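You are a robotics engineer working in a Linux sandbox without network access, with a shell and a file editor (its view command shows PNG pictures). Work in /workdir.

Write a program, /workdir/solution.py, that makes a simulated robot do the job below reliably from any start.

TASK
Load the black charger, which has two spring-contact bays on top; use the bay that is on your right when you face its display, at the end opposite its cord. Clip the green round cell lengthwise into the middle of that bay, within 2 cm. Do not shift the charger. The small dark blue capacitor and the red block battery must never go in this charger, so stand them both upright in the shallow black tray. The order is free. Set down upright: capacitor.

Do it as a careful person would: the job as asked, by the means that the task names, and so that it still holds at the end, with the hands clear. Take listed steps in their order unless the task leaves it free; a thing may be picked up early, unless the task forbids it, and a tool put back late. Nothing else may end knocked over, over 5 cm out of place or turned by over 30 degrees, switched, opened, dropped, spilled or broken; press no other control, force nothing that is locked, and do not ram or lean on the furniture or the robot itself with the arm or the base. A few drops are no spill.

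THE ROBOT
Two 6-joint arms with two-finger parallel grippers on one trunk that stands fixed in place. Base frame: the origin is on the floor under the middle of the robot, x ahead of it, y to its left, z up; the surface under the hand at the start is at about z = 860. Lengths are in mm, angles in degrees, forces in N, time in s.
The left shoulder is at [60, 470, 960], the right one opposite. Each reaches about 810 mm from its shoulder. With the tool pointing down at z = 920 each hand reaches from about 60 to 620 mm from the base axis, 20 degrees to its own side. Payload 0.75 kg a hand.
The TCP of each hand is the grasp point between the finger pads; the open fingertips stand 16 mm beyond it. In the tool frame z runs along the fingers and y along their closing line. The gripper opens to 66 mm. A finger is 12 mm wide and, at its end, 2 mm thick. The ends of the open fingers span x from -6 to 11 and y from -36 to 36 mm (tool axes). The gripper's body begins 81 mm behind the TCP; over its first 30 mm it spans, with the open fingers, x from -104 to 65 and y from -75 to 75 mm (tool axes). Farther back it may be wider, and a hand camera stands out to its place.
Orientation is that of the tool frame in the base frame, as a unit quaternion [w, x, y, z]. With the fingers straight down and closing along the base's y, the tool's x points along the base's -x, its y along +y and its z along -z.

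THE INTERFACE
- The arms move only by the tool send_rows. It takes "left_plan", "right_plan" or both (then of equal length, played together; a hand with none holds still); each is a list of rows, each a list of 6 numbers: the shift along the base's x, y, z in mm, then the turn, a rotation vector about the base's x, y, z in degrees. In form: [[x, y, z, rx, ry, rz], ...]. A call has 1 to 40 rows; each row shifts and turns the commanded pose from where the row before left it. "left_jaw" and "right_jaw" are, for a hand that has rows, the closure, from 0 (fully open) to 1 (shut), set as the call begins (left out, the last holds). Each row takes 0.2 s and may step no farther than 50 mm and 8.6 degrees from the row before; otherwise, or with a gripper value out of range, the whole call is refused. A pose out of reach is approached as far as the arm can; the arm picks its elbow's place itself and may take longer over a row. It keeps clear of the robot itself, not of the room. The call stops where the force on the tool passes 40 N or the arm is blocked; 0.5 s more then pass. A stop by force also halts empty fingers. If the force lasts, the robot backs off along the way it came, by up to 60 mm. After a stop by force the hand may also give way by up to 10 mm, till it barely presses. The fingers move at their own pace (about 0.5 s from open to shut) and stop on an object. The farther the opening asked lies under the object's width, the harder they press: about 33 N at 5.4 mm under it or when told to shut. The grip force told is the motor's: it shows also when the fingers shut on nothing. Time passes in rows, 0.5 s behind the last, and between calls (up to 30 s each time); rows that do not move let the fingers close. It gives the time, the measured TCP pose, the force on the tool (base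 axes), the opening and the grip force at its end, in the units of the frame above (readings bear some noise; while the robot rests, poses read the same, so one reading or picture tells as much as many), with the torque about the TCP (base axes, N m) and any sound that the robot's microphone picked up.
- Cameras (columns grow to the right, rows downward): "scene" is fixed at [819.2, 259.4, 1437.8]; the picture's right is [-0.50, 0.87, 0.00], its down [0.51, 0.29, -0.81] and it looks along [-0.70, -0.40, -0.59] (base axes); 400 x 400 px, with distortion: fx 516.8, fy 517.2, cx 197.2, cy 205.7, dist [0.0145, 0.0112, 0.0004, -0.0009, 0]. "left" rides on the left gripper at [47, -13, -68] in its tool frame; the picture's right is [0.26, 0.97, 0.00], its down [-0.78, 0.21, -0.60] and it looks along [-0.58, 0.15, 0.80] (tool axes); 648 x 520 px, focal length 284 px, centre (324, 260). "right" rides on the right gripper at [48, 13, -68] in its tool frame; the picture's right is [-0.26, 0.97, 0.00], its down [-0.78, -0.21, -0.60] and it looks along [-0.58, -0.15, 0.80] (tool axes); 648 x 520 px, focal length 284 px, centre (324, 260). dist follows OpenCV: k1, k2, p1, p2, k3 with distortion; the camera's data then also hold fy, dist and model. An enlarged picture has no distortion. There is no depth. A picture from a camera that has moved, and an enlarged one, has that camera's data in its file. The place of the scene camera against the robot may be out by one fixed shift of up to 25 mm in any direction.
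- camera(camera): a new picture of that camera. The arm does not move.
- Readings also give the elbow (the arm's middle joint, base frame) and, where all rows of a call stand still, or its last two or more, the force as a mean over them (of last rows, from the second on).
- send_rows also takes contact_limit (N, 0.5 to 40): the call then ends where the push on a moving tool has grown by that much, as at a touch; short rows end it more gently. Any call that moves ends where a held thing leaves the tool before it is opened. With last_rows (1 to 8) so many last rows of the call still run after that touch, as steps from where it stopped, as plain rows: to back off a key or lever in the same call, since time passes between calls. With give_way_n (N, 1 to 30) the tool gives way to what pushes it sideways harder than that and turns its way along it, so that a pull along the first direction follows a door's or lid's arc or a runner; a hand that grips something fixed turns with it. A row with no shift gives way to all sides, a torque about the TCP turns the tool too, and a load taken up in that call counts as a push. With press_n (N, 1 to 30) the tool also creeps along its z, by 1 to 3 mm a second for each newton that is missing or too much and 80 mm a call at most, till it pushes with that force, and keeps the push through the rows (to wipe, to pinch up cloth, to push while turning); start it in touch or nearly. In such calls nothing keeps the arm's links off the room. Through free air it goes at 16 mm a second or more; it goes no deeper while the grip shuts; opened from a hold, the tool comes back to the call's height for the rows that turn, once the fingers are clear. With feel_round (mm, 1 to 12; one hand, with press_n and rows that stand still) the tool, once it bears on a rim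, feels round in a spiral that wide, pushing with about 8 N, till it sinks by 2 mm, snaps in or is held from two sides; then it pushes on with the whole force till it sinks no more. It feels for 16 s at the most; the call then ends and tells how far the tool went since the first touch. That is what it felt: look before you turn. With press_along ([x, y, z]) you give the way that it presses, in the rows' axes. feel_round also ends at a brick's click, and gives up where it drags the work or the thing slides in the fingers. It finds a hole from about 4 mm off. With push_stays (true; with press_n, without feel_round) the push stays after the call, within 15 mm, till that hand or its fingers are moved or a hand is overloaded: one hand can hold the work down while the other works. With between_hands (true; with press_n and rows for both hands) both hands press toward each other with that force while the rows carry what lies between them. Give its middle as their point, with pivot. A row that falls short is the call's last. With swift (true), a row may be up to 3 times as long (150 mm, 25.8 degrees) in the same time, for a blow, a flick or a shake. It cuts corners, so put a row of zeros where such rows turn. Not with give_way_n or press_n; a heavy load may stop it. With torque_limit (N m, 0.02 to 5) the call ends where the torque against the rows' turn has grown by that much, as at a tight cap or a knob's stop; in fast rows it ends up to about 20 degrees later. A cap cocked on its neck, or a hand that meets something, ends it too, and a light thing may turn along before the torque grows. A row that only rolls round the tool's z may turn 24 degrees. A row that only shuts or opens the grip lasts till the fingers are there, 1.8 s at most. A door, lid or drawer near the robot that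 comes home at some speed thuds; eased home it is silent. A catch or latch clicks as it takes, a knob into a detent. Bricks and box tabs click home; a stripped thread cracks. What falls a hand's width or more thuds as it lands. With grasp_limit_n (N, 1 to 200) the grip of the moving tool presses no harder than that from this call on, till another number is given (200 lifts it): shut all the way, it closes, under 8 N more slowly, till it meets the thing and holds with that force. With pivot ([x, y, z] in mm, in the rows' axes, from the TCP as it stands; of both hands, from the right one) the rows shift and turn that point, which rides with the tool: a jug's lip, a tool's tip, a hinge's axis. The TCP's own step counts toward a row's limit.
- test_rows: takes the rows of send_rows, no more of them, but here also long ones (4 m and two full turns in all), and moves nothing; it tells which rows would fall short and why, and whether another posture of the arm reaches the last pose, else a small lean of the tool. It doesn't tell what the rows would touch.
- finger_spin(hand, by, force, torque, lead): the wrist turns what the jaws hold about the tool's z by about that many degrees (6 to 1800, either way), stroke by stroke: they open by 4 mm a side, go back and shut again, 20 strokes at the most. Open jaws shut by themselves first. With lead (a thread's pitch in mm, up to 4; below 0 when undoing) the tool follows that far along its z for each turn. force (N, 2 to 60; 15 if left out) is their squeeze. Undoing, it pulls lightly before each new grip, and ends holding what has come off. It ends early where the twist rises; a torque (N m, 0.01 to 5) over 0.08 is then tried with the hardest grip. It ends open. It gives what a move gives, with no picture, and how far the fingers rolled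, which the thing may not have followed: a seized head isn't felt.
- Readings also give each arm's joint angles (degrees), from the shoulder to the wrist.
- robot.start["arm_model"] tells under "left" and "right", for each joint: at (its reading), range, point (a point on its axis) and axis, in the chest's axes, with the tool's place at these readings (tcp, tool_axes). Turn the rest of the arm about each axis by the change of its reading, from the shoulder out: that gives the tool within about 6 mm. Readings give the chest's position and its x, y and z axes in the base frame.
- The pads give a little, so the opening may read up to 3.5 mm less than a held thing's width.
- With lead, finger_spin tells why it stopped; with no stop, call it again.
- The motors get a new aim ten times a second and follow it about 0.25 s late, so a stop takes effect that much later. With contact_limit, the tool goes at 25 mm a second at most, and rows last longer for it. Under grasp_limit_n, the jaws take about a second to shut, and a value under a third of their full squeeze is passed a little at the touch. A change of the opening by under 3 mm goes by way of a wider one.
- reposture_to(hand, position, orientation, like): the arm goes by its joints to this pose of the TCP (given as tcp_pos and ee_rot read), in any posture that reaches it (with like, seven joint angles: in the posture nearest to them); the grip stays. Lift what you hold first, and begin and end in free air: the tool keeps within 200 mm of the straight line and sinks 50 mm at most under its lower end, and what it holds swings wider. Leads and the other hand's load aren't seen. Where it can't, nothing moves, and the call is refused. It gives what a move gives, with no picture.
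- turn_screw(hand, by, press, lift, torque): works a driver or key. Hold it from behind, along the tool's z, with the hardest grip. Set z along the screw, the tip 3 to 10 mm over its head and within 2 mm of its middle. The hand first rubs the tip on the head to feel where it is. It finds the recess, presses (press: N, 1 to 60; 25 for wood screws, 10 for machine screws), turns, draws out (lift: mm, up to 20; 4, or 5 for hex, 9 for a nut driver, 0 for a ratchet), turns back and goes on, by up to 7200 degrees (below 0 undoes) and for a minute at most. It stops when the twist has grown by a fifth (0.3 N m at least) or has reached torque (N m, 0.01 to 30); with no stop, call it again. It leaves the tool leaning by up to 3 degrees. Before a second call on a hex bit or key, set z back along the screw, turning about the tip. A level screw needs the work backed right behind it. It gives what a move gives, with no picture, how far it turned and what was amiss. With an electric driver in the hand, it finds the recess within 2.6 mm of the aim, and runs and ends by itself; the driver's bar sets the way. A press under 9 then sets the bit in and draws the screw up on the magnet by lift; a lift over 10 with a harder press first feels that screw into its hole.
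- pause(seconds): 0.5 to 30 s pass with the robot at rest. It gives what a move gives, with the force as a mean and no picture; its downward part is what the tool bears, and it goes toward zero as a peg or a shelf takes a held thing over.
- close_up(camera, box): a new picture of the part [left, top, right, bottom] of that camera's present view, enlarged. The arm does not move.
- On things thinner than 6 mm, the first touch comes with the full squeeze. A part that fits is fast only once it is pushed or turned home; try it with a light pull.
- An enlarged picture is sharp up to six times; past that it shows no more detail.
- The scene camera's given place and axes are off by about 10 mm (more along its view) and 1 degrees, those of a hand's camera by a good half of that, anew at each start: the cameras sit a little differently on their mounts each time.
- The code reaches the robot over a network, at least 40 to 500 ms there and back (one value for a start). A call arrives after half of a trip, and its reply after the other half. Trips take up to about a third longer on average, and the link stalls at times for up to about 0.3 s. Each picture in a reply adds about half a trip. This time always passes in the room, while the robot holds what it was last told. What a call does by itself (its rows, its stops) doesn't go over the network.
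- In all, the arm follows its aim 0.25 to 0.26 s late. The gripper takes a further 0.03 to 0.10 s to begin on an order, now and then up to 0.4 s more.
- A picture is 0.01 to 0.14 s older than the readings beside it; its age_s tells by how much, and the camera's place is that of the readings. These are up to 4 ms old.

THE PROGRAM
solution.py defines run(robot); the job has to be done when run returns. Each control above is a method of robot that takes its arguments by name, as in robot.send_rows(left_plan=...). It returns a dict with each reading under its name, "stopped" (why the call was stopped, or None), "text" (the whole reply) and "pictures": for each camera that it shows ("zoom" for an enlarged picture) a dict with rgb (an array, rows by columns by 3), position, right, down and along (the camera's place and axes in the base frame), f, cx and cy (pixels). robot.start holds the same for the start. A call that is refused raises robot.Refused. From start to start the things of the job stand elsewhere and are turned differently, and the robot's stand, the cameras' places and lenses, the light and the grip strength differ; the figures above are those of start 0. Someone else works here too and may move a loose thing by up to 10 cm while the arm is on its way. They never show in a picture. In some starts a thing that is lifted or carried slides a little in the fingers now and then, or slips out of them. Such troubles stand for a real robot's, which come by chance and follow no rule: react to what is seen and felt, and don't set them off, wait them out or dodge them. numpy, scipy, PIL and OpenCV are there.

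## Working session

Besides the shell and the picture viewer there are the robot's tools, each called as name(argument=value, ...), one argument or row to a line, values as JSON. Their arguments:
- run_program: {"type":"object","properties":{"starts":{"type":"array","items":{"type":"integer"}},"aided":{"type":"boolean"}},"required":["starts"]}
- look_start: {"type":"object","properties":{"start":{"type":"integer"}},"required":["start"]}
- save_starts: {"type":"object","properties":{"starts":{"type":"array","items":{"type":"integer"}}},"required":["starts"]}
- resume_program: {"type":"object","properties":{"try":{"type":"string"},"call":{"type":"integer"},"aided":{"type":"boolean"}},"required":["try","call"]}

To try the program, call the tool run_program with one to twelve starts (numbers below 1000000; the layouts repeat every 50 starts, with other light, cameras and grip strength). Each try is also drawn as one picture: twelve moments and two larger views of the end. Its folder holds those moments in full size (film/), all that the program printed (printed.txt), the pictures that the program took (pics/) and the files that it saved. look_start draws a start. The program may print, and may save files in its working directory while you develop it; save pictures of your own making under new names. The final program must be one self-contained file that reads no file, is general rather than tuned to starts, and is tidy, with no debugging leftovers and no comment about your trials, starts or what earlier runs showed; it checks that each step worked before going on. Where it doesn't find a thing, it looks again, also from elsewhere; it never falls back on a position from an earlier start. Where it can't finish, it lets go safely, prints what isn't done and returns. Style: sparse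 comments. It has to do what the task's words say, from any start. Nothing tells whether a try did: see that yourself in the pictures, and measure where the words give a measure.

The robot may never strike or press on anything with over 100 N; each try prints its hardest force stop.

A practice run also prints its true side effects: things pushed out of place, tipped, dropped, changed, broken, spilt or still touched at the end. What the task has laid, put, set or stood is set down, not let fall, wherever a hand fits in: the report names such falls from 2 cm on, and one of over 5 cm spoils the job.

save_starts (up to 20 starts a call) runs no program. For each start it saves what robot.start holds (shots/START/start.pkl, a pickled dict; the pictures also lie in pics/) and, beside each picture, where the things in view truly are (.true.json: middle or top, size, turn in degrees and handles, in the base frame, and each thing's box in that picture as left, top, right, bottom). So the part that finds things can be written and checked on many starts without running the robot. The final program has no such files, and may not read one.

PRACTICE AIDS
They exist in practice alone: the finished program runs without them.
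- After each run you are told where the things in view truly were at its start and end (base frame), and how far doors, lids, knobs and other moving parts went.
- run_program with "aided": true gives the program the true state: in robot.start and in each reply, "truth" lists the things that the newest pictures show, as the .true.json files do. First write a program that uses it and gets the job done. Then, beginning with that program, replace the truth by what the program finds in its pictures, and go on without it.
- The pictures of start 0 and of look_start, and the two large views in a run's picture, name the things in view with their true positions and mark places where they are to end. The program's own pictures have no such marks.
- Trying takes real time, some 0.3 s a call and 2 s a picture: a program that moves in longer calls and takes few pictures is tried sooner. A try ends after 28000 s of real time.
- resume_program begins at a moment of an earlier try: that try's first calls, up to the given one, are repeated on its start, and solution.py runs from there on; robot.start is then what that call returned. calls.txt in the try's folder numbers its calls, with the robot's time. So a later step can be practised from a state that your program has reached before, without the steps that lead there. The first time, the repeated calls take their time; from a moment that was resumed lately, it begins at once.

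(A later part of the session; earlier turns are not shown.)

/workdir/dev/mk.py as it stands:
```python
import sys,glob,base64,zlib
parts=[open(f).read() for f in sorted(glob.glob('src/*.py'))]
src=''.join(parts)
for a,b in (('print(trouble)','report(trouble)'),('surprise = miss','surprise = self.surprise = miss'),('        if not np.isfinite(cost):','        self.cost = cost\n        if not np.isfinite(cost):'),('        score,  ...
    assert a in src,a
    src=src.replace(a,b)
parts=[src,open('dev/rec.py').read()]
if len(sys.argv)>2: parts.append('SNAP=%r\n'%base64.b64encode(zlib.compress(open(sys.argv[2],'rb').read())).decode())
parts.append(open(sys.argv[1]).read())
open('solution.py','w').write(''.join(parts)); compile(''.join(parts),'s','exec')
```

run_program(
  starts=[50000,50105,50209,50314,50418,50522,50627,50733,50838,50941,51046,51149],
  aided=false,
)

```text
start 50000: the program ran to its end; ended at 280 s after 230 calls; force stops 0; side effects: none; picture: runs/043_start50000/film.png
truly, at the start (base frame, mm): rechargeable cell middle [368.0, -72.0, 867.0], turned 0.0 degrees; right charger bay top [448.0, 50.0, 896.0], turned 0.0 degrees; capacitor middle [279.0, 98.0, 875.0], turned 64.0 degrees; antistatic tray top [380.0, -200.0, 863.0], turned 0.0 degrees; block battery middle [362.0, 200.0, 884.0], turned 26.0 degrees; antistatic tray middle [380.0, -200.0, 871.0], turned 0.0 degrees; left contact spring middle [413.0, 25.0, 903.0], slid to -0.0 (shut 0.0, open 3.0); cell charger middle [430.0, 50.0, 883.0], turned 0.0 degrees; cell charger cord middle [451.0, 202.0, 878.0]; cell charger plug middle [440.0, 300.0, 881.0], turned 0.0 degrees; supply lead plug middle [538.0, 0.0, 863.0], turned -90.0 degrees; antistatic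 brush middle [490.0, 220.0, 868.0], turned 0.0 degrees; cleaning cloth middle [318.0, 368.0, 861.0]; four-port controller board middle [576.0, -324.0, 882.0], turned -90.0 degrees; fan push switch middle [630.0, -291.0, 903.0], slid to -0.0 (shut 0.0, open 3.0); blue audio board middle [535.0, 282.0, 865.0], turned -98.0 degrees
truly, at the end (base frame, mm): rechargeable cell middle [449.0, 50.0, 903.0], turned 0.0 degrees; right charger bay top [448.0, 50.0, 896.0], turned 0.0 degrees; capacitor middle [425.0, -199.0, 879.0], turned 24.0 degrees; antistatic tray top [380.0, -200.0, 863.0], turned 0.0 degrees; block battery middle [349.0, -200.0, 888.0], turned -1.0 degrees; cell charger plug middle [440.0, 300.0, 881.0], turned 0.0 degrees; antistatic tray middle [380.0, -200.0, 871.0], turned 0.0 degrees; lab beaker middle [525.0, 440.0, 907.0], turned -90.0 degrees; cell charger cord middle [451.0, 202.0, 878.0]; antistatic brush middle [490.0, 220.0, 868.0], turned 0.0 degrees; blue audio board middle [535.0, 282.0, 865.0], turned -98.0 degrees; four-port controller board middle [576.0, -324.0, 882.0], turned -90.0 degrees; card loader board middle [590.0, -463.0, 882.0], turned -88.0 degrees; disc hub middle [620.0, -453.0, 919.0], turned to -0.0 degrees (shut 0.0, open 360.0); cell charger middle [430.0, 50.0, 883.0], turned 0.0 degrees; left contact spring middle [413.0, 24.0, 903.0], slid to -0.0 (shut 0.0, open 3.0)
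truly, parts that move: left contact spring slides from 0 (shut) to 3 (open) mm: -0 at the start, -0 to -0 on the way, -0 at the end; fan push switch slides from 0 (shut) to 3 (open) mm: -0 at the start, -0 to -0 on the way, -0 at the end; ultrasonic bath power switch turns from -12 (shut) to 12 (open) degrees: -12 at the start, -12 to -12 on the way, -12 at the end; right contact spring slides from 0 (shut) to 3 (open) mm: -0 at the start, -0 to 1.3 on the way, 1.1 at the end; disc hub turns from 0 (shut) to 360 (open) degrees: -0 at the start, -0 to -0 on the way, -0 at the end; bath start button slides from 0 (shut) to 2 (open) mm: -0 at the start, -0 to -0 on the way, -0 at the end; reset lever turns from 0 (shut) to 22 (open) degrees: -0 at the start, -0 to -0 on the way, -0 at the end; voltage dial turns from 0 (shut) to 240 (open) degrees: 0 at the start, 0 to 0 on the way, 0 at the end
Done: the battery in the tray
Done: the capacitor in the tray
Done: the cell in the charger

start 50105: the program ran to its end; ended at 359 s after 282 calls; force stops 0; side effects: none; picture: runs/043_start50105/film.png
truly, at the start (base frame, mm): rechargeable cell middle [318.0, -140.0, 867.0], turned 0.0 degrees; right charger bay top [448.0, 0.0, 896.0], turned 0.0 degrees; capacitor middle [440.0, 116.0, 875.0], turned -25.0 degrees; antistatic tray top [380.0, -250.0, 863.0], turned 0.0 degrees; block battery middle [295.0, 198.0, 884.0], turned 110.0 degrees; cell charger middle [430.0, 0.0, 883.0], turned 0.0 degrees; right contact spring middle [448.0, -25.0, 903.0], slid to -0.0 (shut 0.0, open 3.0); antistatic tray middle [380.0, -250.0, 871.0], turned 0.0 degrees; cell charger cord middle [459.0, 154.0, 876.0]; cell charger plug middle [440.0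, 250.0, 881.0], turned 0.0 degrees; antistatic brush middle [490.0, 170.0, 868.0], turned 0.0 degrees; cleaning cloth middle [318.0, 318.0, 861.0]; blue audio board middle [535.0, 232.0, 865.0], turned -98.0 degrees; supply lead plug middle [538.0, -50.0, 863.0], turned -90.0 degrees; supply lead middle [616.0, 49.0, 863.0]; four-port controller board middle [576.0, -374.0, 882.0], turned -90.0 degrees
truly, at the end (base frame, mm): rechargeable cell middle [448.0, 1.0, 903.0], turned 0.0 degrees; right charger bay top [448.0, 0.0, 896.0], turned 0.0 degrees; capacitor middle [427.0, -249.0, 879.0], turned -20.0 degrees; antistatic tray top [380.0, -250.0, 863.0], turned 0.0 degrees; block battery middle [348.0, -252.0, 888.0], turned 179.0 degrees; cleaning cloth middle [318.0, 318.0, 861.0]; antistatic tray middle [380.0, -250.0, 871.0], turned 0.0 degrees; cell charger plug middle [440.0, 250.0, 881.0], turned 0.0 degrees; lab beaker middle [525.0, 390.0, 907.0], turned -90.0 degrees; jug of flux cleaner middle [505.0, 500.0, 923.0], turned 0.0 degrees; four-port controller board middle [576.0, -374.0, 882.0], turned -90.0 degrees; cell charger cord middle [459.0, 154.0, 876.0]; antistatic brush middle [490.0, 170.0, 868.0], turned 0.0 degrees; blue audio board middle [535.0, 232.0, 865.0], turned -98.0 degrees; card loader board middle [590.0, -513.0, 882.0], turned -88.0 degrees; bath start button middle [620.0, 372.0, 892.0], slid to -0.0 (shut 0.0, open 2.0)
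truly, parts that move: right contact spring slides from 0 (shut) to 3 (open) mm: -0 at the start, -0 to 1.8 on the way, 1.2 at the end; bath start button slides from 0 (shut) to 2 (open) mm: -0 at the start, -0 to -0 on the way, -0 at the end; ultrasonic bath power switch turns from -12 (shut) to 12 (open) degrees: -12 at the start, -12 to -12 on the way, -12 at the end; fan push switch slides from 0 (shut) to 3 (open) mm: -0 at the start, -0 to -0 on the way, -0 at the end; left contact spring slides from 0 (shut) to 3 (open) mm: -0 at the start, -0 to -0 on the way, -0 at the end; disc hub turns from 0 (shut) to 360 (open) degrees: -0 at the start, -0 to -0 on the way, -0 at the end; fan rotor turns from 0 (shut) to 360 (open) degrees: 0 at the start, 0 to 0 on the way, 0 at the end; voltage dial turns from 0 (shut) to 240 (open) degrees: 0 at the start, 0 to 0 on the way, 0 at the end
Done: the battery in the tray
Done: the capacitor in the tray
Done: the cell in the charger

start 50209: the program ran to its end; ended at 263 s after 268 calls; force stops 0; side effects: none; picture: runs/043_start50209/film.png
truly, at the start (base frame, mm): rechargeable cell middle [392.0, -119.0, 867.0], turned 0.0 degrees; right charger bay top [498.0, 0.0, 896.0], turned 0.0 degrees; capacitor middle [459.0, 125.0, 875.0], turned -2.0 degrees; antistatic tray top [430.0, -250.0, 863.0], turned 0.0 degrees; block battery middle [422.0, 214.0, 884.0], turned -89.0 degrees; antistatic tray middle [430.0, -250.0, 871.0], turned 0.0 degrees; cell charger middle [480.0, 0.0, 883.0], turned 0.0 degrees; cell charger cord middle [501.0, 152.0, 878.0]; cell charger plug middle [490.0, 250.0, 881.0], turned 0.0 degrees; cleaning cloth middle [368.0, 318.0, 861.0]; antistatic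 brush middle [540.0, 170.0, 868.0], turned 0.0 degrees; supply lead plug middle [588.0, -50.0, 863.0], turned -90.0 degrees; four-port controller board middle [626.0, -374.0, 882.0], turned -90.0 degrees; blue audio board middle [585.0, 232.0, 865.0], turned -98.0 degrees; fan push switch middle [680.0, -341.0, 903.0], slid to -0.0 (shut 0.0, open 3.0)
truly, at the end (base frame, mm): rechargeable cell middle [497.0, 1.0, 903.0], turned 1.0 degrees; right charger bay top [497.0, 0.0, 896.0], turned 0.0 degrees; capacitor middle [463.0, -250.0, 879.0], turned 5.0 degrees; antistatic tray top [430.0, -250.0, 863.0], turned 0.0 degrees; block battery middle [399.0, -249.0, 888.0], turned -87.0 degrees; cleaning cloth middle [368.0, 318.0, 861.0]; antistatic tray middle [430.0, -250.0, 871.0], turned 0.0 degrees; cell charger plug middle [490.0, 250.0, 881.0], turned 0.0 degrees; cell charger cord middle [501.0, 152.0, 878.0]; four-port controller board middle [626.0, -374.0, 882.0], turned -90.0 degrees; antistatic brush middle [540.0, 170.0, 868.0], turned 0.0 degrees; blue audio board middle [585.0, 232.0, 865.0], turned -98.0 degrees; left contact spring middle [463.0, -25.0, 903.0], slid to -0.0 (shut 0.0, open 3.0); card loader board middle [640.0, -513.0, 882.0], turned -88.0 degrees
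truly, parts that move: fan push switch slides from 0 (shut) to 3 (open) mm: -0 at the start, -0 to -0 on the way, -0 at the end; bath start button slides from 0 (shut) to 2 (open) mm: -0 at the start, -0 to -0 on the way, -0 at the end; ultrasonic bath power switch turns from -12 (shut) to 12 (open) degrees: -12 at the start, -12 to -12 on the way, -12 at the end; left contact spring slides from 0 (shut) to 3 (open) mm: -0 at the start, -0 to -0 on the way, -0 at the end; right contact spring slides from 0 (shut) to 3 (open) mm: -0 at the start, -0 to 1.2 on the way, 1.2 at the end; disc hub turns from 0 (shut) to 360 (open) degrees: -0 at the start, -0 to -0 on the way, -0 at the end; fan rotor turns from 0 (shut) to 360 (open) degrees: 0 at the start, 0 to 0 on the way, 0 at the end; voltage dial turns from 0 (shut) to 240 (open) degrees: 0 at the start, 0 to 0 on the way, 0 at the end
Done: the battery in the tray
Done: the capacitor in the tray
Done: the cell in the charger

start 50314: the program ran to its end; ended at 246 s after 228 calls; force stops 0; side effects: none; picture: runs/043_start50314/film.png
truly, at the start (base frame, mm): rechargeable cell middle [364.0, 63.0, 867.0], turned 0.0 degrees; right charger bay top [448.0, 50.0, 896.0], turned 0.0 degrees; capacitor middle [243.0, 108.0, 875.0], turned -45.0 degrees; antistatic tray top [380.0, -200.0, 863.0], turned 0.0 degrees; block battery middle [257.0, 210.0, 884.0], turned 106.0 degrees; antistatic tray middle [380.0, -200.0, 871.0], turned 0.0 degrees; cell charger middle [430.0, 50.0, 883.0], turned 0.0 degrees; cell charger cord middle [451.0, 202.0, 878.0]; antistatic brush middle [490.0, 220.0, 868.0], turned 0.0 degrees; supply lead plug middle [538.0, 0.0, 863.0], turned -90.0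 degrees; cleaning cloth middle [318.0, 368.0, 861.0]; blue audio board middle [535.0, 282.0, 865.0], turned -98.0 degrees; four-port controller board middle [576.0, -324.0, 882.0], turned -90.0 degrees; supply lead middle [616.0, 99.0, 863.0]; fan push switch middle [630.0, -291.0, 903.0], slid to -0.0 (shut 0.0, open 3.0); white lead plug middle [674.0, -55.0, 865.0], turned -177.0 degrees
truly, at the end (base frame, mm): rechargeable cell middle [448.0, 52.0, 903.0], turned 0.0 degrees; right charger bay top [448.0, 51.0, 896.0], turned 1.0 degrees; capacitor middle [348.0, -199.0, 879.0], turned -48.0 degrees; antistatic tray top [380.0, -200.0, 863.0], turned 0.0 degrees; block battery middle [415.0, -199.0, 888.0], turned 91.0 degrees; cell charger plug middle [440.0, 300.0, 881.0], turned 0.0 degrees; antistatic tray middle [380.0, -200.0, 871.0], turned 0.0 degrees; cell charger cord middle [451.0, 203.0, 878.0]; antistatic brush middle [490.0, 220.0, 868.0], turned 0.0 degrees; blue audio board middle [535.0, 282.0, 865.0], turned -98.0 degrees; four-port controller board middle [576.0, -324.0, 882.0], turned -90.0 degrees; reset lever middle [570.0, -271.0, 894.0], turned to -0.0 degrees (shut 0.0, open 22.0); card loader board middle [590.0, -463.0, 882.0], turned -88.0 degrees; disc hub middle [620.0, -453.0, 919.0], turned to -0.0 degrees (shut 0.0, open 360.0); fan push switch middle [630.0, -291.0, 903.0], slid to -0.0 (shut 0.0, open 3.0); cell charger middle [430.0, 51.0, 883.0], turned 1.0 degrees
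truly, parts that move: fan push switch slides from 0 (shut) to 3 (open) mm: -0 at the start, -0 to -0 on the way, -0 at the end; disc hub turns from 0 (shut) to 360 (open) degrees: -0 at the start, -0 to -0 on the way, -0 at the end; ultrasonic bath power switch turns from -12 (shut) to 12 (open) degrees: -12 at the start, -12 to -12 on the way, -12 at the end; voltage dial turns from 0 (shut) to 240 (open) degrees: 0 at the start, 0 to 0 on the way, 0 at the end; left contact spring slides from 0 (shut) to 3 (open) mm: -0 at the start, -0 to -0 on the way, -0 at the end; right contact spring slides from 0 (shut) to 3 (open) mm: -0 at the start, -0 to 1.2 on the way, 1.1 at the end; fan rotor turns from 0 (shut) to 360 (open) degrees: 0 at the start, 0 to 0 on the way, 0 at the end; reset lever turns from 0 (shut) to 22 (open) degrees: -0 at the start, -0 to -0 on the way, -0 at the end
Done: the battery in the tray
Done: the capacitor in the tray
Done: the cell in the charger

start 50418: the program ran to its end; ended at 293 s after 259 calls; force stops 0; side effects: none; picture: runs/043_start50418/film.png
truly, at the start (base frame, mm): rechargeable cell middle [395.0, -59.0, 867.0], turned 0.0 degrees; right charger bay top [448.0, 50.0, 896.0], turned 0.0 degrees; capacitor middle [261.0, 110.0, 875.0], turned 105.0 degrees; antistatic tray top [380.0, -200.0, 863.0], turned 0.0 degrees; block battery middle [342.0, 217.0, 884.0], turned 116.0 degrees; left contact spring middle [413.0, 25.0, 903.0], slid to -0.0 (shut 0.0, open 3.0); cell charger middle [430.0, 50.0, 883.0], turned 0.0 degrees; right contact spring middle [448.0, 25.0, 903.0], slid to -0.0 (shut 0.0, open 3.0); cell charger cord middle [451.0, 202.0, 878.0]; antistatic tray middle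 [380.0, -200.0, 871.0], turned 0.0 degrees; antistatic brush middle [490.0, 220.0, 868.0], turned 0.0 degrees; supply lead plug middle [538.0, 0.0, 863.0], turned -90.0 degrees; cleaning cloth middle [318.0, 368.0, 861.0]; blue audio board middle [535.0, 282.0, 865.0], turned -98.0 degrees; supply lead middle [616.0, 99.0, 863.0]; four-port controller board middle [576.0, -324.0, 882.0], turned -90.0 degrees
truly, at the end (base frame, mm): rechargeable cell middle [447.0, 51.0, 903.0], turned 1.0 degrees; right charger bay top [448.0, 51.0, 896.0], turned 1.0 degrees; capacitor middle [414.0, -200.0, 879.0], turned 34.0 degrees; antistatic tray top [381.0, -200.0, 863.0], turned 0.0 degrees; block battery middle [350.0, -200.0, 888.0], turned 90.0 degrees; cleaning cloth middle [318.0, 368.0, 861.0]; antistatic tray middle [381.0, -200.0, 871.0], turned 0.0 degrees; cell charger cord middle [451.0, 203.0, 878.0]; antistatic brush middle [490.0, 221.0, 868.0], turned -1.0 degrees; blue audio board middle [535.0, 282.0, 865.0], turned -98.0 degrees; four-port controller board middle [576.0, -324.0, 882.0], turned -90.0 degrees; reset lever middle [570.0, -271.0, 894.0], turned to -0.0 degrees (shut 0.0, open 22.0); card loader board middle [590.0, -463.0, 882.0], turned -88.0 degrees; disc hub middle [620.0, -453.0, 919.0], turned to -0.0 degrees (shut 0.0, open 360.0); cell charger middle [430.0, 50.0, 883.0], turned 1.0 degrees; left contact spring middle [413.0, 25.0, 903.0], slid to -0.0 (shut 0.0, open 3.0)
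truly, parts that move: left contact spring slides from 0 (shut) to 3 (open) mm: -0 at the start, -0 to -0 on the way, -0 at the end; right contact spring slides from 0 (shut) to 3 (open) mm: -0 at the start, -0 to 1.8 on the way, 1.2 at the end; disc hub turns from 0 (shut) to 360 (open) degrees: -0 at the start, -0 to -0 on the way, -0 at the end; ultrasonic bath power switch turns from -12 (shut) to 12 (open) degrees: -12 at the start, -12 to -12 on the way, -12 at the end; fan push switch slides from 0 (shut) to 3 (open) mm: -0 at the start, -0 to -0 on the way, -0 at the end; bath start button slides from 0 (shut) to 2 (open) mm: -0 at the start, -0 to -0 on the way, -0 at the end; reset lever turns from 0 (shut) to 22 (open) degrees: -0 at the start, -0 to -0 on the way, -0 at the end; voltage dial turns from 0 (shut) to 240 (open) degrees: 0 at the start, 0 to 0 on the way, 0 at the end
Done: the battery in the tray
Done: the capacitor in the tray
Done: the cell in the charger

start 50522: the program ran to its end; ended at 376 s after 317 calls; force stops 0; side effects: none; picture: runs/043_start50522/film.png
truly, at the start (base frame, mm): rechargeable cell middle [363.0, -39.0, 867.0], turned 0.0 degrees; right charger bay top [448.0, 0.0, 896.0], turned 0.0 degrees; capacitor middle [419.0, 94.0, 875.0], turned 10.0 degrees; antistatic tray top [380.0, -250.0, 863.0], turned 0.0 degrees; block battery middle [390.0, 184.0, 884.0], turned -94.0 degrees; antistatic tray middle [380.0, -250.0, 871.0], turned 0.0 degrees; cell charger cord middle [451.0, 152.0, 878.0]; cell charger middle [430.0, 0.0, 883.0], turned 0.0 degrees; cell charger plug middle [440.0, 250.0, 881.0], turned 0.0 degrees; cleaning cloth middle [318.0, 318.0, 861.0]; antistatic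 brush middle [490.0, 170.0, 868.0], turned 0.0 degrees; supply lead plug middle [538.0, -50.0, 863.0], turned -90.0 degrees; blue audio board middle [535.0, 232.0, 865.0], turned -98.0 degrees; supply lead middle [616.0, 49.0, 863.0]
truly, at the end (base frame, mm): rechargeable cell middle [447.0, 1.0, 903.0], turned 0.0 degrees; right charger bay top [448.0, 1.0, 896.0], turned 0.0 degrees; capacitor middle [427.0, -250.0, 879.0], turned 29.0 degrees; antistatic tray top [380.0, -250.0, 863.0], turned 0.0 degrees; block battery middle [348.0, -249.0, 888.0], turned -180.0 degrees; cleaning cloth middle [318.0, 318.0, 861.0]; antistatic tray middle [380.0, -250.0, 871.0], turned 0.0 degrees; cell charger plug middle [440.0, 250.0, 881.0], turned 0.0 degrees; cell charger cord middle [451.0, 153.0, 878.0]; four-port controller board middle [576.0, -374.0, 882.0], turned -90.0 degrees; antistatic brush middle [490.0, 170.0, 868.0], turned 0.0 degrees; card loader board middle [590.0, -513.0, 882.0], turned -88.0 degrees; fan push switch middle [630.0, -341.0, 903.0], slid to -0.0 (shut 0.0, open 3.0); disc hub middle [620.0, -503.0, 919.0], turned to -0.0 degrees (shut 0.0, open 360.0); left contact spring middle [413.0, -25.0, 903.0], slid to -0.0 (shut 0.0, open 3.0); silicone soldering mat middle [614.0, -447.0, 864.0], turned -89.0 degrees
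truly, parts that move: fan push switch slides from 0 (shut) to 3 (open) mm: -0 at the start, -0 to -0 on the way, -0 at the end; bath start button slides from 0 (shut) to 2 (open) mm: -0 at the start, -0 to -0 on the way, -0 at the end; ultrasonic bath power switch turns from -12 (shut) to 12 (open) degrees: -12 at the start, -12 to -12 on the way, -12 at the end; voltage dial turns from 0 (shut) to 240 (open) degrees: 0 at the start, 0 to 0 on the way, 0 at the end; left contact spring slides from 0 (shut) to 3 (open) mm: -0 at the start, -0 to -0 on the way, -0 at the end; right contact spring slides from 0 (shut) to 3 (open) mm: -0 at the start, -0 to 1.3 on the way, 1.1 at the end; disc hub turns from 0 (shut) to 360 (open) degrees: -0 at the start, -0 to -0 on the way, -0 at the end; reset lever turns from 0 (shut) to 22 (open) degrees: -0 at the start, -0 to -0 on the way, -0 at the end
the right hand was stopped: stopped in row 9 (right hand): the held thing left the tool; the commanded pose is now the measured one
Done: the battery in the tray
Done: the capacitor in the tray
Done: the cell in the charger

start 50627: the program ran to its end; ended at 300 s after 310 calls; force stops 0; side effects: none; picture: runs/043_start50627/film.png
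truly, at the start (base frame, mm): rechargeable cell middle [452.0, -97.0, 867.0], turned 0.0 degrees; right charger bay top [448.0, 50.0, 896.0], turned 0.0 degrees; capacitor middle [240.0, 160.0, 875.0], turned -130.0 degrees; antistatic tray top [380.0, -200.0, 863.0], turned 0.0 degrees; block battery middle [298.0, 256.0, 884.0], turned 72.0 degrees; antistatic tray middle [380.0, -200.0, 871.0], turned 0.0 degrees; left contact spring middle [413.0, 25.0, 903.0], slid to -0.0 (shut 0.0, open 3.0); cell charger middle [430.0, 50.0, 883.0], turned 0.0 degrees; cell charger cord middle [451.0, 202.0, 878.0]; supply lead plug middle [538.0, 0.0, 863.0], turned -90.0 degrees; antistatic brush middle [490.0, 220.0, 868.0], turned 0.0 degrees; four-port controller board middle [576.0, -324.0, 882.0], turned -90.0 degrees; fan push switch middle [630.0, -291.0, 903.0], slid to -0.0 (shut 0.0, open 3.0); cleaning cloth middle [318.0, 368.0, 861.0]; printed fan bracket middle [650.0, -301.0, 890.0], turned -94.0 degrees; blue audio board middle [535.0, 282.0, 865.0], turned -98.0 degrees
truly, at the end (base frame, mm): rechargeable cell middle [447.0, 51.0, 903.0], turned 0.0 degrees; right charger bay top [447.0, 50.0, 896.0], turned 0.0 degrees; capacitor middle [427.0, -199.0, 879.0], turned -164.0 degrees; antistatic tray top [380.0, -200.0, 863.0], turned 0.0 degrees; block battery middle [350.0, -200.0, 888.0], turned 75.0 degrees; cleaning cloth middle [318.0, 368.0, 861.0]; cell charger plug middle [440.0, 300.0, 881.0], turned 0.0 degrees; antistatic tray middle [380.0, -200.0, 871.0], turned 0.0 degrees; cell charger cord middle [451.0, 202.0, 878.0]; antistatic brush middle [490.0, 220.0, 868.0], turned 0.0 degrees; four-port controller board middle [576.0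, -324.0, 882.0], turned -90.0 degrees; card loader board middle [590.0, -463.0, 882.0], turned -88.0 degrees; disc hub middle [620.0, -453.0, 919.0], turned to -0.0 degrees (shut 0.0, open 360.0); ultrasonic bath power switch middle [617.0, 374.0, 891.0], turned to -12.0 degrees (shut -12.0, open 12.0); bath start button middle [620.0, 422.0, 892.0], slid to -0.0 (shut 0.0, open 2.0); fan push switch middle [630.0, -291.0, 903.0], slid to -0.0 (shut 0.0, open 3.0)
truly, parts that move: left contact spring slides from 0 (shut) to 3 (open) mm: -0 at the start, -0 to -0 on the way, -0 at the end; fan push switch slides from 0 (shut) to 3 (open) mm: -0 at the start, -0 to -0 on the way, -0 at the end; ultrasonic bath power switch turns from -12 (shut) to 12 (open) degrees: -12 at the start, -12 to -12 on the way, -12 at the end; right contact spring slides from 0 (shut) to 3 (open) mm: -0 at the start, -0 to 1.2 on the way, 1.1 at the end; disc hub turns from 0 (shut) to 360 (open) degrees: -0 at the start, -0 to -0 on the way, -0 at the end; reset lever turns from 0 (shut) to 22 (open) degrees: -0 at the start, -0 to -0 on the way, -0 at the end; bath start button slides from 0 (shut) to 2 (open) mm: -0 at the start, -0 to -0 on the way, -0 at the end; voltage dial turns from 0 (shut) to 240 (open) degrees: 0 at the start, 0 to 0 on the way, 0 at the end
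the place for the battery keeps changing
Done: the battery in the tray
Done: the capacitor in the tray
Done: the cell in the charger

start 50733: the program ran to its end; ended at 275 s after 268 calls; force stops 0; side effects: none; picture: runs/043_start50733/film.png
truly, at the start (base frame, mm): rechargeable cell middle [490.0, -93.0, 867.0], turned 0.0 degrees; right charger bay top [498.0, 50.0, 896.0], turned 0.0 degrees; capacitor middle [412.0, 50.0, 875.0], turned -147.0 degrees; antistatic tray top [430.0, -200.0, 863.0], turned 0.0 degrees; block battery middle [425.0, 229.0, 884.0], turned -87.0 degrees; left contact spring middle [463.0, 25.0, 903.0], slid to -0.0 (shut 0.0, open 3.0); cell charger middle [480.0, 50.0, 883.0], turned 0.0 degrees; right contact spring middle [498.0, 25.0, 903.0], slid to -0.0 (shut 0.0, open 3.0); antistatic tray middle [430.0, -200.0, 871.0], turned 0.0 degrees; cell charger cord middle [501.0, 202.0, 878.0]; cell charger plug middle [490.0, 300.0, 881.0], turned 0.0 degrees; antistatic brush middle [540.0, 220.0, 868.0], turned 0.0 degrees; cleaning cloth middle [368.0, 368.0, 861.0]; supply lead plug middle [588.0, 0.0, 863.0], turned -90.0 degrees; four-port controller board middle [626.0, -324.0, 882.0], turned -90.0 degrees; blue audio board middle [585.0, 282.0, 865.0], turned -98.0 degrees
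truly, at the end (base frame, mm): rechargeable cell middle [497.0, 51.0, 903.0], turned 0.0 degrees; right charger bay top [497.0, 50.0, 896.0], turned 0.0 degrees; capacitor middle [465.0, -197.0, 879.0], turned -68.0 degrees; antistatic tray top [431.0, -199.0, 863.0], turned 0.0 degrees; block battery middle [399.0, -199.0, 888.0], turned 0.0 degrees; cleaning cloth middle [368.0, 368.0, 861.0]; cell charger plug middle [490.0, 300.0, 881.0], turned 0.0 degrees; antistatic tray middle [431.0, -199.0, 871.0], turned 0.0 degrees; cell charger cord middle [501.0, 202.0, 878.0]; antistatic brush middle [540.0, 220.0, 868.0], turned 0.0 degrees; blue audio board middle [585.0, 282.0, 865.0], turned -98.0 degrees; four-port controller board middle [626.0, -324.0, 882.0], turned -90.0 degrees; reset lever middle [620.0, -271.0, 894.0], turned to -0.0 degrees (shut 0.0, open 22.0); card loader board middle [640.0, -463.0, 882.0], turned -88.0 degrees; cell charger middle [480.0, 50.0, 883.0], turned 0.0 degrees; left contact spring middle [462.0, 25.0, 903.0], slid to -0.0 (shut 0.0, open 3.0)
truly, parts that move: left contact spring slides from 0 (shut) to 3 (open) mm: -0 at the start, -0 to -0 on the way, -0 at the end; right contact spring slides from 0 (shut) to 3 (open) mm: -0 at the start, -0 to 1.2 on the way, 1.1 at the end; disc hub turns from 0 (shut) to 360 (open) degrees: -0 at the start, -0 to -0 on the way, -0 at the end; fan push switch slides from 0 (shut) to 3 (open) mm: -0 at the start, -0 to -0 on the way, -0 at the end; ultrasonic bath power switch turns from -12 (shut) to 12 (open) degrees: -12 at the start, -12 to -12 on the way, -12 at the end; reset lever turns from 0 (shut) to 22 (open) degrees: -0 at the start, -0 to -0 on the way, -0 at the end
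Done: the battery in the tray
Done: the capacitor in the tray
Done: the cell in the charger

start 50838: the program ran to its end; ended at 261 s after 226 calls; force stops 0; side effects: none; picture: runs/043_start50838/film.png
truly, at the start (base frame, mm): rechargeable cell middle [381.0, -19.0, 867.0], turned 0.0 degrees; right charger bay top [498.0, 0.0, 896.0], turned 0.0 degrees; capacitor middle [285.0, 124.0, 875.0], turned 124.0 degrees; antistatic tray top [430.0, -250.0, 863.0], turned 0.0 degrees; block battery middle [359.0, 157.0, 884.0], turned 165.0 degrees; cell charger middle [480.0, 0.0, 883.0], turned 0.0 degrees; antistatic tray middle [430.0, -250.0, 871.0], turned 0.0 degrees; cell charger cord middle [501.0, 152.0, 878.0]; cell charger plug middle [490.0, 250.0, 881.0], turned 0.0 degrees; cleaning cloth middle [368.0, 318.0, 861.0]; antistatic brush middle [540.0, 170.0, 868.0], turned 0.0 degrees; supply lead plug middle [588.0, -50.0, 863.0], turned -90.0 degrees; blue audio board middle [585.0, 232.0, 865.0], turned -98.0 degrees; four-port controller board middle [626.0, -374.0, 882.0], turned -90.0 degrees; supply lead middle [666.0, 49.0, 863.0]
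truly, at the end (base frame, mm): rechargeable cell middle [498.0, 1.0, 903.0], turned 1.0 degrees; right charger bay top [497.0, 0.0, 896.0], turned 0.0 degrees; capacitor middle [462.0, -250.0, 879.0], turned 120.0 degrees; antistatic tray top [430.0, -250.0, 863.0], turned 0.0 degrees; block battery middle [398.0, -251.0, 888.0], turned 180.0 degrees; cleaning cloth middle [368.0, 318.0, 861.0]; antistatic tray middle [430.0, -250.0, 871.0], turned 0.0 degrees; cell charger plug middle [490.0, 250.0, 881.0], turned 0.0 degrees; cell charger cord middle [501.0, 152.0, 878.0]; four-port controller board middle [626.0, -374.0, 882.0], turned -90.0 degrees; antistatic brush middle [540.0, 170.0, 868.0], turned 0.0 degrees; blue audio board middle [585.0, 232.0, 865.0], turned -98.0 degrees; left contact spring middle [463.0, -25.0, 903.0], slid to -0.0 (shut 0.0, open 3.0); card loader board middle [640.0, -513.0, 882.0], turned -88.0 degrees
truly, parts that move: bath start button slides from 0 (shut) to 2 (open) mm: -0 at the start, -0 to -0 on the way, -0 at the end; ultrasonic bath power switch turns from -12 (shut) to 12 (open) degrees: -12 at the start, -12 to -12 on the way, -12 at the end; voltage dial turns from 0 (shut) to 240 (open) degrees: 0 at the start, 0 to 0 on the way, 0 at the end; left contact spring slides from 0 (shut) to 3 (open) mm: -0 at the start, -0 to -0 on the way, -0 at the end; right contact spring slides from 0 (shut) to 3 (open) mm: -0 at the start, -0 to 1.2 on the way, 1.2 at the end; fan push switch slides from 0 (shut) to 3 (open) mm: -0 at the start, -0 to -0 on the way, -0 at the end; disc hub turns from 0 (shut) to 360 (open) degrees: -0 at the start, -0 to -0 on the way, -0 at the end; reset lever turns from 0 (shut) to 22 (open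) degrees: -0 at the start, -0 to -0 on the way, -0 at the end
Done: the battery in the tray
Done: the capacitor in the tray
Done: the cell in the charger

start 50941: the program ran to its end; ended at 224 s after 229 calls; force stops 0; side effects: none; picture: runs/043_start50941/film.png
truly, at the start (base frame, mm): rechargeable cell middle [312.0, -33.0, 867.0], turned 0.0 degrees; right charger bay top [448.0, 0.0, 896.0], turned 0.0 degrees; capacitor middle [259.0, 82.0, 875.0], turned -143.0 degrees; antistatic tray top [380.0, -250.0, 863.0], turned 0.0 degrees; block battery middle [371.0, 213.0, 884.0], turned -88.0 degrees; cell charger middle [430.0, 0.0, 883.0], turned 0.0 degrees; antistatic tray middle [380.0, -250.0, 871.0], turned 0.0 degrees; cell charger cord middle [451.0, 152.0, 878.0]; cell charger plug middle [440.0, 250.0, 881.0], turned 0.0 degrees; antistatic brush middle [490.0, 170.0, 868.0], turned 0.0 degrees; cleaning cloth middle [318.0, 318.0, 861.0]; supply lead plug middle [538.0, -50.0, 863.0], turned -90.0 degrees; blue audio board middle [535.0, 232.0, 865.0], turned -98.0 degrees; four-port controller board middle [576.0, -374.0, 882.0], turned -90.0 degrees; supply lead middle [616.0, 49.0, 863.0]; fan push switch middle [630.0, -341.0, 903.0], slid to -0.0 (shut 0.0, open 3.0)
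truly, at the end (base frame, mm): rechargeable cell middle [448.0, 1.0, 903.0], turned 0.0 degrees; right charger bay top [447.0, 0.0, 896.0], turned 0.0 degrees; capacitor middle [411.0, -249.0, 879.0], turned -141.0 degrees; antistatic tray top [380.0, -250.0, 863.0], turned 0.0 degrees; block battery middle [349.0, -251.0, 888.0], turned -91.0 degrees; cleaning cloth middle [318.0, 318.0, 861.0]; antistatic tray middle [380.0, -250.0, 871.0], turned 0.0 degrees; cell charger plug middle [440.0, 250.0, 881.0], turned 0.0 degrees; cell charger cord middle [451.0, 152.0, 878.0]; four-port controller board middle [576.0, -374.0, 882.0], turned -90.0 degrees; antistatic brush middle [490.0, 170.0, 868.0], turned 0.0 degrees; blue audio board middle [535.0, 232.0, 865.0], turned -98.0 degrees; card loader board middle [590.0, -513.0, 882.0], turned -88.0 degrees; fan push switch middle [630.0, -341.0, 903.0], slid to -0.0 (shut 0.0, open 3.0); disc hub middle [620.0, -503.0, 919.0], turned to -0.0 degrees (shut 0.0, open 360.0); left contact spring middle [413.0, -25.0, 903.0], slid to -0.0 (shut 0.0, open 3.0)
truly, parts that move: fan push switch slides from 0 (shut) to 3 (open) mm: -0 at the start, -0 to -0 on the way, -0 at the end; bath start button slides from 0 (shut) to 2 (open) mm: -0 at the start, -0 to -0 on the way, -0 at the end; ultrasonic bath power switch turns from -12 (shut) to 12 (open) degrees: -12 at the start, -12 to -12 on the way, -12 at the end; left contact spring slides from 0 (shut) to 3 (open) mm: -0 at the start, -0 to -0 on the way, -0 at the end; right contact spring slides from 0 (shut) to 3 (open) mm: -0 at the start, -0 to 1.2 on the way, 1.2 at the end; disc hub turns from 0 (shut) to 360 (open) degrees: -0 at the start, -0 to -0 on the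 way, -0 at the end; reset lever turns from 0 (shut) to 22 (open) degrees: -0 at the start, -0 to -0 on the way, -0 at the end; voltage dial turns from 0 (shut) to 240 (open) degrees: 0 at the start, 0 to 0 on the way, 0 at the end
Done: the battery in the tray
Done: the capacitor in the tray
Done: the cell in the charger

start 51046: the program ran to its end; ended at 309 s after 270 calls; force stops 0; side effects: none; picture: runs/043_start51046/film.png
truly, at the start (base frame, mm): rechargeable cell middle [337.0, -1.0, 867.0], turned 0.0 degrees; right charger bay top [498.0, 50.0, 896.0], turned 0.0 degrees; capacitor middle [476.0, 138.0, 875.0], turned -61.0 degrees; antistatic tray top [430.0, -200.0, 863.0], turned 0.0 degrees; block battery middle [331.0, 210.0, 884.0], turned -82.0 degrees; cell charger middle [480.0, 50.0, 883.0], turned 0.0 degrees; cell charger cord middle [505.0, 203.0, 877.0]; antistatic tray middle [430.0, -200.0, 871.0], turned 0.0 degrees; cell charger plug middle [490.0, 300.0, 881.0], turned 0.0 degrees; cleaning cloth middle [368.0, 368.0, 861.0]; antistatic brush middle [540.0, 220.0, 868.0], turned 0.0 degrees; blue audio board middle [585.0, 282.0, 865.0], turned -98.0 degrees; supply lead plug middle [588.0, 0.0, 863.0], turned -90.0 degrees; supply lead middle [666.0, 99.0, 863.0]; lab beaker middle [575.0, 440.0, 907.0], turned -90.0 degrees
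truly, at the end (base frame, mm): rechargeable cell middle [497.0, 51.0, 903.0], turned 0.0 degrees; right charger bay top [495.0, 51.0, 896.0], turned 0.0 degrees; capacitor middle [463.0, -199.0, 879.0], turned -61.0 degrees; antistatic tray top [430.0, -200.0, 863.0], turned 0.0 degrees; block battery middle [400.0, -200.0, 888.0], turned -88.0 degrees; cleaning cloth middle [368.0, 368.0, 861.0]; cell charger plug middle [490.0, 300.0, 881.0], turned 0.0 degrees; antistatic tray middle [430.0, -200.0, 871.0], turned 0.0 degrees; cell charger cord middle [504.0, 204.0, 877.0]; lab beaker middle [575.0, 440.0, 907.0], turned -90.0 degrees; antistatic brush middle [540.0, 220.0, 868.0], turned 0.0 degrees; jug of flux cleaner middle [555.0, 550.0, 923.0], turned 0.0 degrees; blue audio board middle [585.0, 282.0, 865.0], turned -98.0 degrees; four-port controller board middle [626.0, -324.0, 882.0], turned -90.0 degrees; reset lever middle [620.0, -271.0, 894.0], turned to -0.0 degrees (shut 0.0, open 22.0); card loader board middle [640.0, -463.0, 882.0], turned -88.0 degrees
truly, parts that move: ultrasonic bath power switch turns from -12 (shut) to 12 (open) degrees: -12 at the start, -12 to -12 on the way, -12 at the end; voltage dial turns from 0 (shut) to 240 (open) degrees: 0 at the start, 0 to 0 on the way, 0 at the end; left contact spring slides from 0 (shut) to 3 (open) mm: -0 at the start, -0 to -0 on the way, -0 at the end; right contact spring slides from 0 (shut) to 3 (open) mm: -0 at the start, -0 to 1.2 on the way, 1.2 at the end; fan push switch slides from 0 (shut) to 3 (open) mm: -0 at the start, -0 to -0 on the way, -0 at the end; disc hub turns from 0 (shut) to 360 (open) degrees: -0 at the start, -0 to -0 on the way, -0 at the end; reset lever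 turns from 0 (shut) to 22 (open) degrees: -0 at the start, -0 to -0 on the way, -0 at the end
Done: the battery in the tray
Done: the capacitor in the tray
Done: the cell in the charger

start 51149: the program ran to its end; ended at 240 s after 240 calls; force stops 0; side effects: none; picture: runs/043_start51149/film.png
truly, at the start (base frame, mm): rechargeable cell middle [298.0, -146.0, 867.0], turned 0.0 degrees; right charger bay top [448.0, 0.0, 896.0], turned 0.0 degrees; capacitor middle [342.0, 50.0, 875.0], turned 170.0 degrees; antistatic tray top [380.0, -250.0, 863.0], turned 0.0 degrees; block battery middle [405.0, 150.0, 884.0], turned -54.0 degrees; cell charger middle [430.0, 0.0, 883.0], turned 0.0 degrees; cell charger cord middle [451.0, 152.0, 878.0]; antistatic tray middle [380.0, -250.0, 871.0], turned 0.0 degrees; cell charger plug middle [440.0, 250.0, 881.0], turned 0.0 degrees; antistatic brush middle [490.0, 170.0, 868.0], turned 0.0 degrees; cleaning cloth middle [318.0, 318.0, 861.0]; supply lead plug middle [538.0, -50.0, 863.0], turned -90.0 degrees; blue audio board middle [535.0, 232.0, 865.0], turned -98.0 degrees; supply lead middle [616.0, 49.0, 863.0]; four-port controller board middle [576.0, -374.0, 882.0], turned -90.0 degrees; lab beaker middle [525.0, 390.0, 907.0], turned -90.0 degrees
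truly, at the end (base frame, mm): rechargeable cell middle [448.0, 2.0, 903.0], turned 1.0 degrees; right charger bay top [446.0, 1.0, 896.0], turned 1.0 degrees; capacitor middle [411.0, -248.0, 879.0], turned 171.0 degrees; antistatic tray top [380.0, -250.0, 863.0], turned 0.0 degrees; block battery middle [348.0, -249.0, 888.0], turned -1.0 degrees; cleaning cloth middle [318.0, 318.0, 861.0]; antistatic tray middle [380.0, -250.0, 871.0], turned 0.0 degrees; cell charger plug middle [440.0, 250.0, 881.0], turned 0.0 degrees; lab beaker middle [525.0, 390.0, 907.0], turned -90.0 degrees; jug of flux cleaner middle [506.0, 500.0, 923.0], turned 0.0 degrees; cell charger cord middle [450.0, 153.0, 878.0]; antistatic brush middle [490.0, 171.0, 868.0], turned -1.0 degrees; four-port controller board middle [576.0, -374.0, 882.0], turned -90.0 degrees; blue audio board middle [535.0, 232.0, 865.0], turned -98.0 degrees; card loader board middle [590.0, -513.0, 882.0], turned -88.0 degrees; fan push switch middle [630.0, -341.0, 903.0], slid to -0.0 (shut 0.0, open 3.0)
truly, parts that move: ultrasonic bath power switch turns from -12 (shut) to 12 (open) degrees: -12 at the start, -12 to -12 on the way, -12 at the end; fan push switch slides from 0 (shut) to 3 (open) mm: -0 at the start, -0 to -0 on the way, -0 at the end; left contact spring slides from 0 (shut) to 3 (open) mm: -0 at the start, -0 to -0 on the way, -0 at the end; right contact spring slides from 0 (shut) to 3 (open) mm: -0 at the start, -0 to 1.1 on the way, 1.1 at the end; disc hub turns from 0 (shut) to 360 (open) degrees: -0 at the start, -0 to -0 on the way, -0 at the end; reset lever turns from 0 (shut) to 22 (open) degrees: -0 at the start, -0 to -0 on the way, -0 at the end; voltage dial turns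 from 0 (shut) to 240 (open) degrees: 0 at the start, 0 to 0 on the way, 0 at the end; bath start button slides from 0 (shut) to 2 (open) mm: -0 at the start, -0 to -0 on the way, -0 at the end
Done: the battery in the tray
Done: the capacitor in the tray
Done: the cell in the charger
```

View /workdir/runs/043_start50627/film.png

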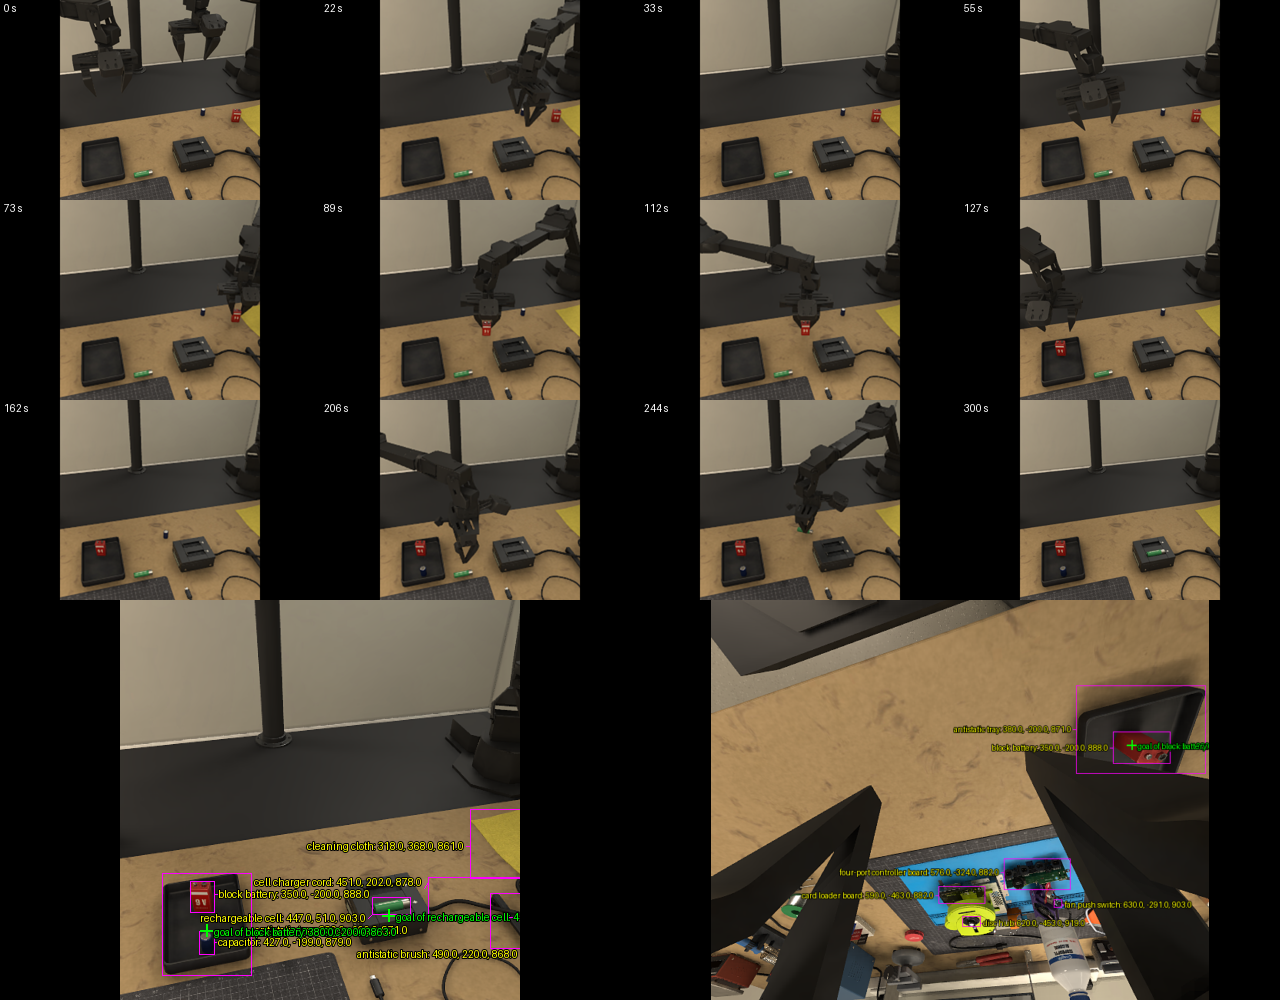

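View /workdir/runs/043_start50522/film.png

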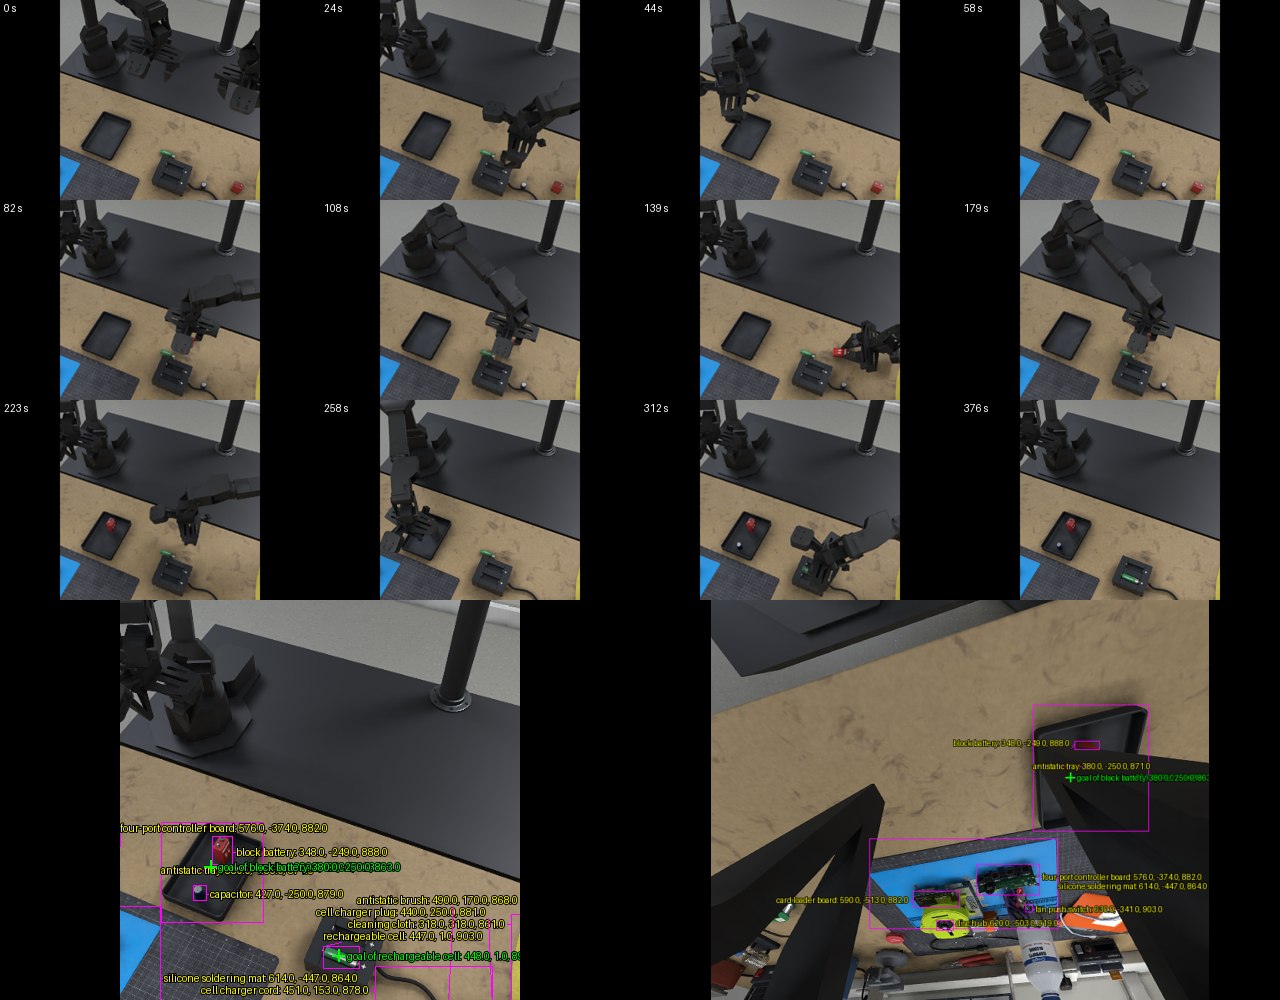

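```bash
cd /workdir; ls runs/043_start50627/pics | grep png | sed 's/.png//' | tr '\n' ' ' | cut -c1-1500; python3 dev/mk.py dev/none.py
```

```text
000_left 000_right 000_scene 004_left 006_left 007_scene 009_left 010_zoom 013_left 014_zoom 017_left 018_zoom 019_scene 021_left 022_zoom 026_right 028_right 029_scene 031_right 032_zoom 035_right 036_zoom 039_right 040_zoom 042_right 043_zoom 044_right 045_zoom 046_scene 047_zoom 049_right 050_zoom 051_right 052_scene 053_zoom 057_left 058_zoom 059_left 060_zoom 061_scene 062_zoom 064_left 065_zoom 066_left 067_zoom 070_left 071_zoom 072_zoom 074_left 075_zoom 080_left 081_zoom 084_left 085_zoom 087_left 088_zoom 090_left 091_zoom 094_left 095_zoom 098_left 099_zoom 107_left 108_zoom 112_right 113_zoom 114_zoom 117_right 118_zoom 124_right 125_zoom 127_right 128_zoom 129_right 130_zoom 131_zoom 138_right 139_zoom 140_right 141_zoom 143_right 144_zoom 145_zoom 146_zoom 147_scene 148_zoom 151_left 152_zoom 155_left 156_zoom 158_left 159_zoom 168_left 169_zoom 171_left 172_zoom 179_left 180_zoom 184_right 185_zoom 186_zoom 187_zoom 189_right 190_zoom 197_right 198_zoom 200_right 201_zoom 202_zoom 203_scene 205_right 206_zoom 207_right 208_zoom 209_zoom 210_zoom 211_zoom 212_zoom 213_zoom 215_right 216_zoom 217_right 218_zoom 219_zoom 220_zoom 223_right 224_zoom 225_right 226_zoom 227_zoom 233_right 234_zoom 235_right 236_zoom 237_right 238_zoom 241_right 242_zoom 244_right 245_zoom 249_right 250_zoom 253_right 254_zoom 260_right 261_zoom 265_left 266_zoom 268_left 269_zoom 277_left 278_zoom 280_left 281_zoom 282_left 283_zoom 293_left 294_zoom 295_left 296_zoom 298_left 299_zo
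```

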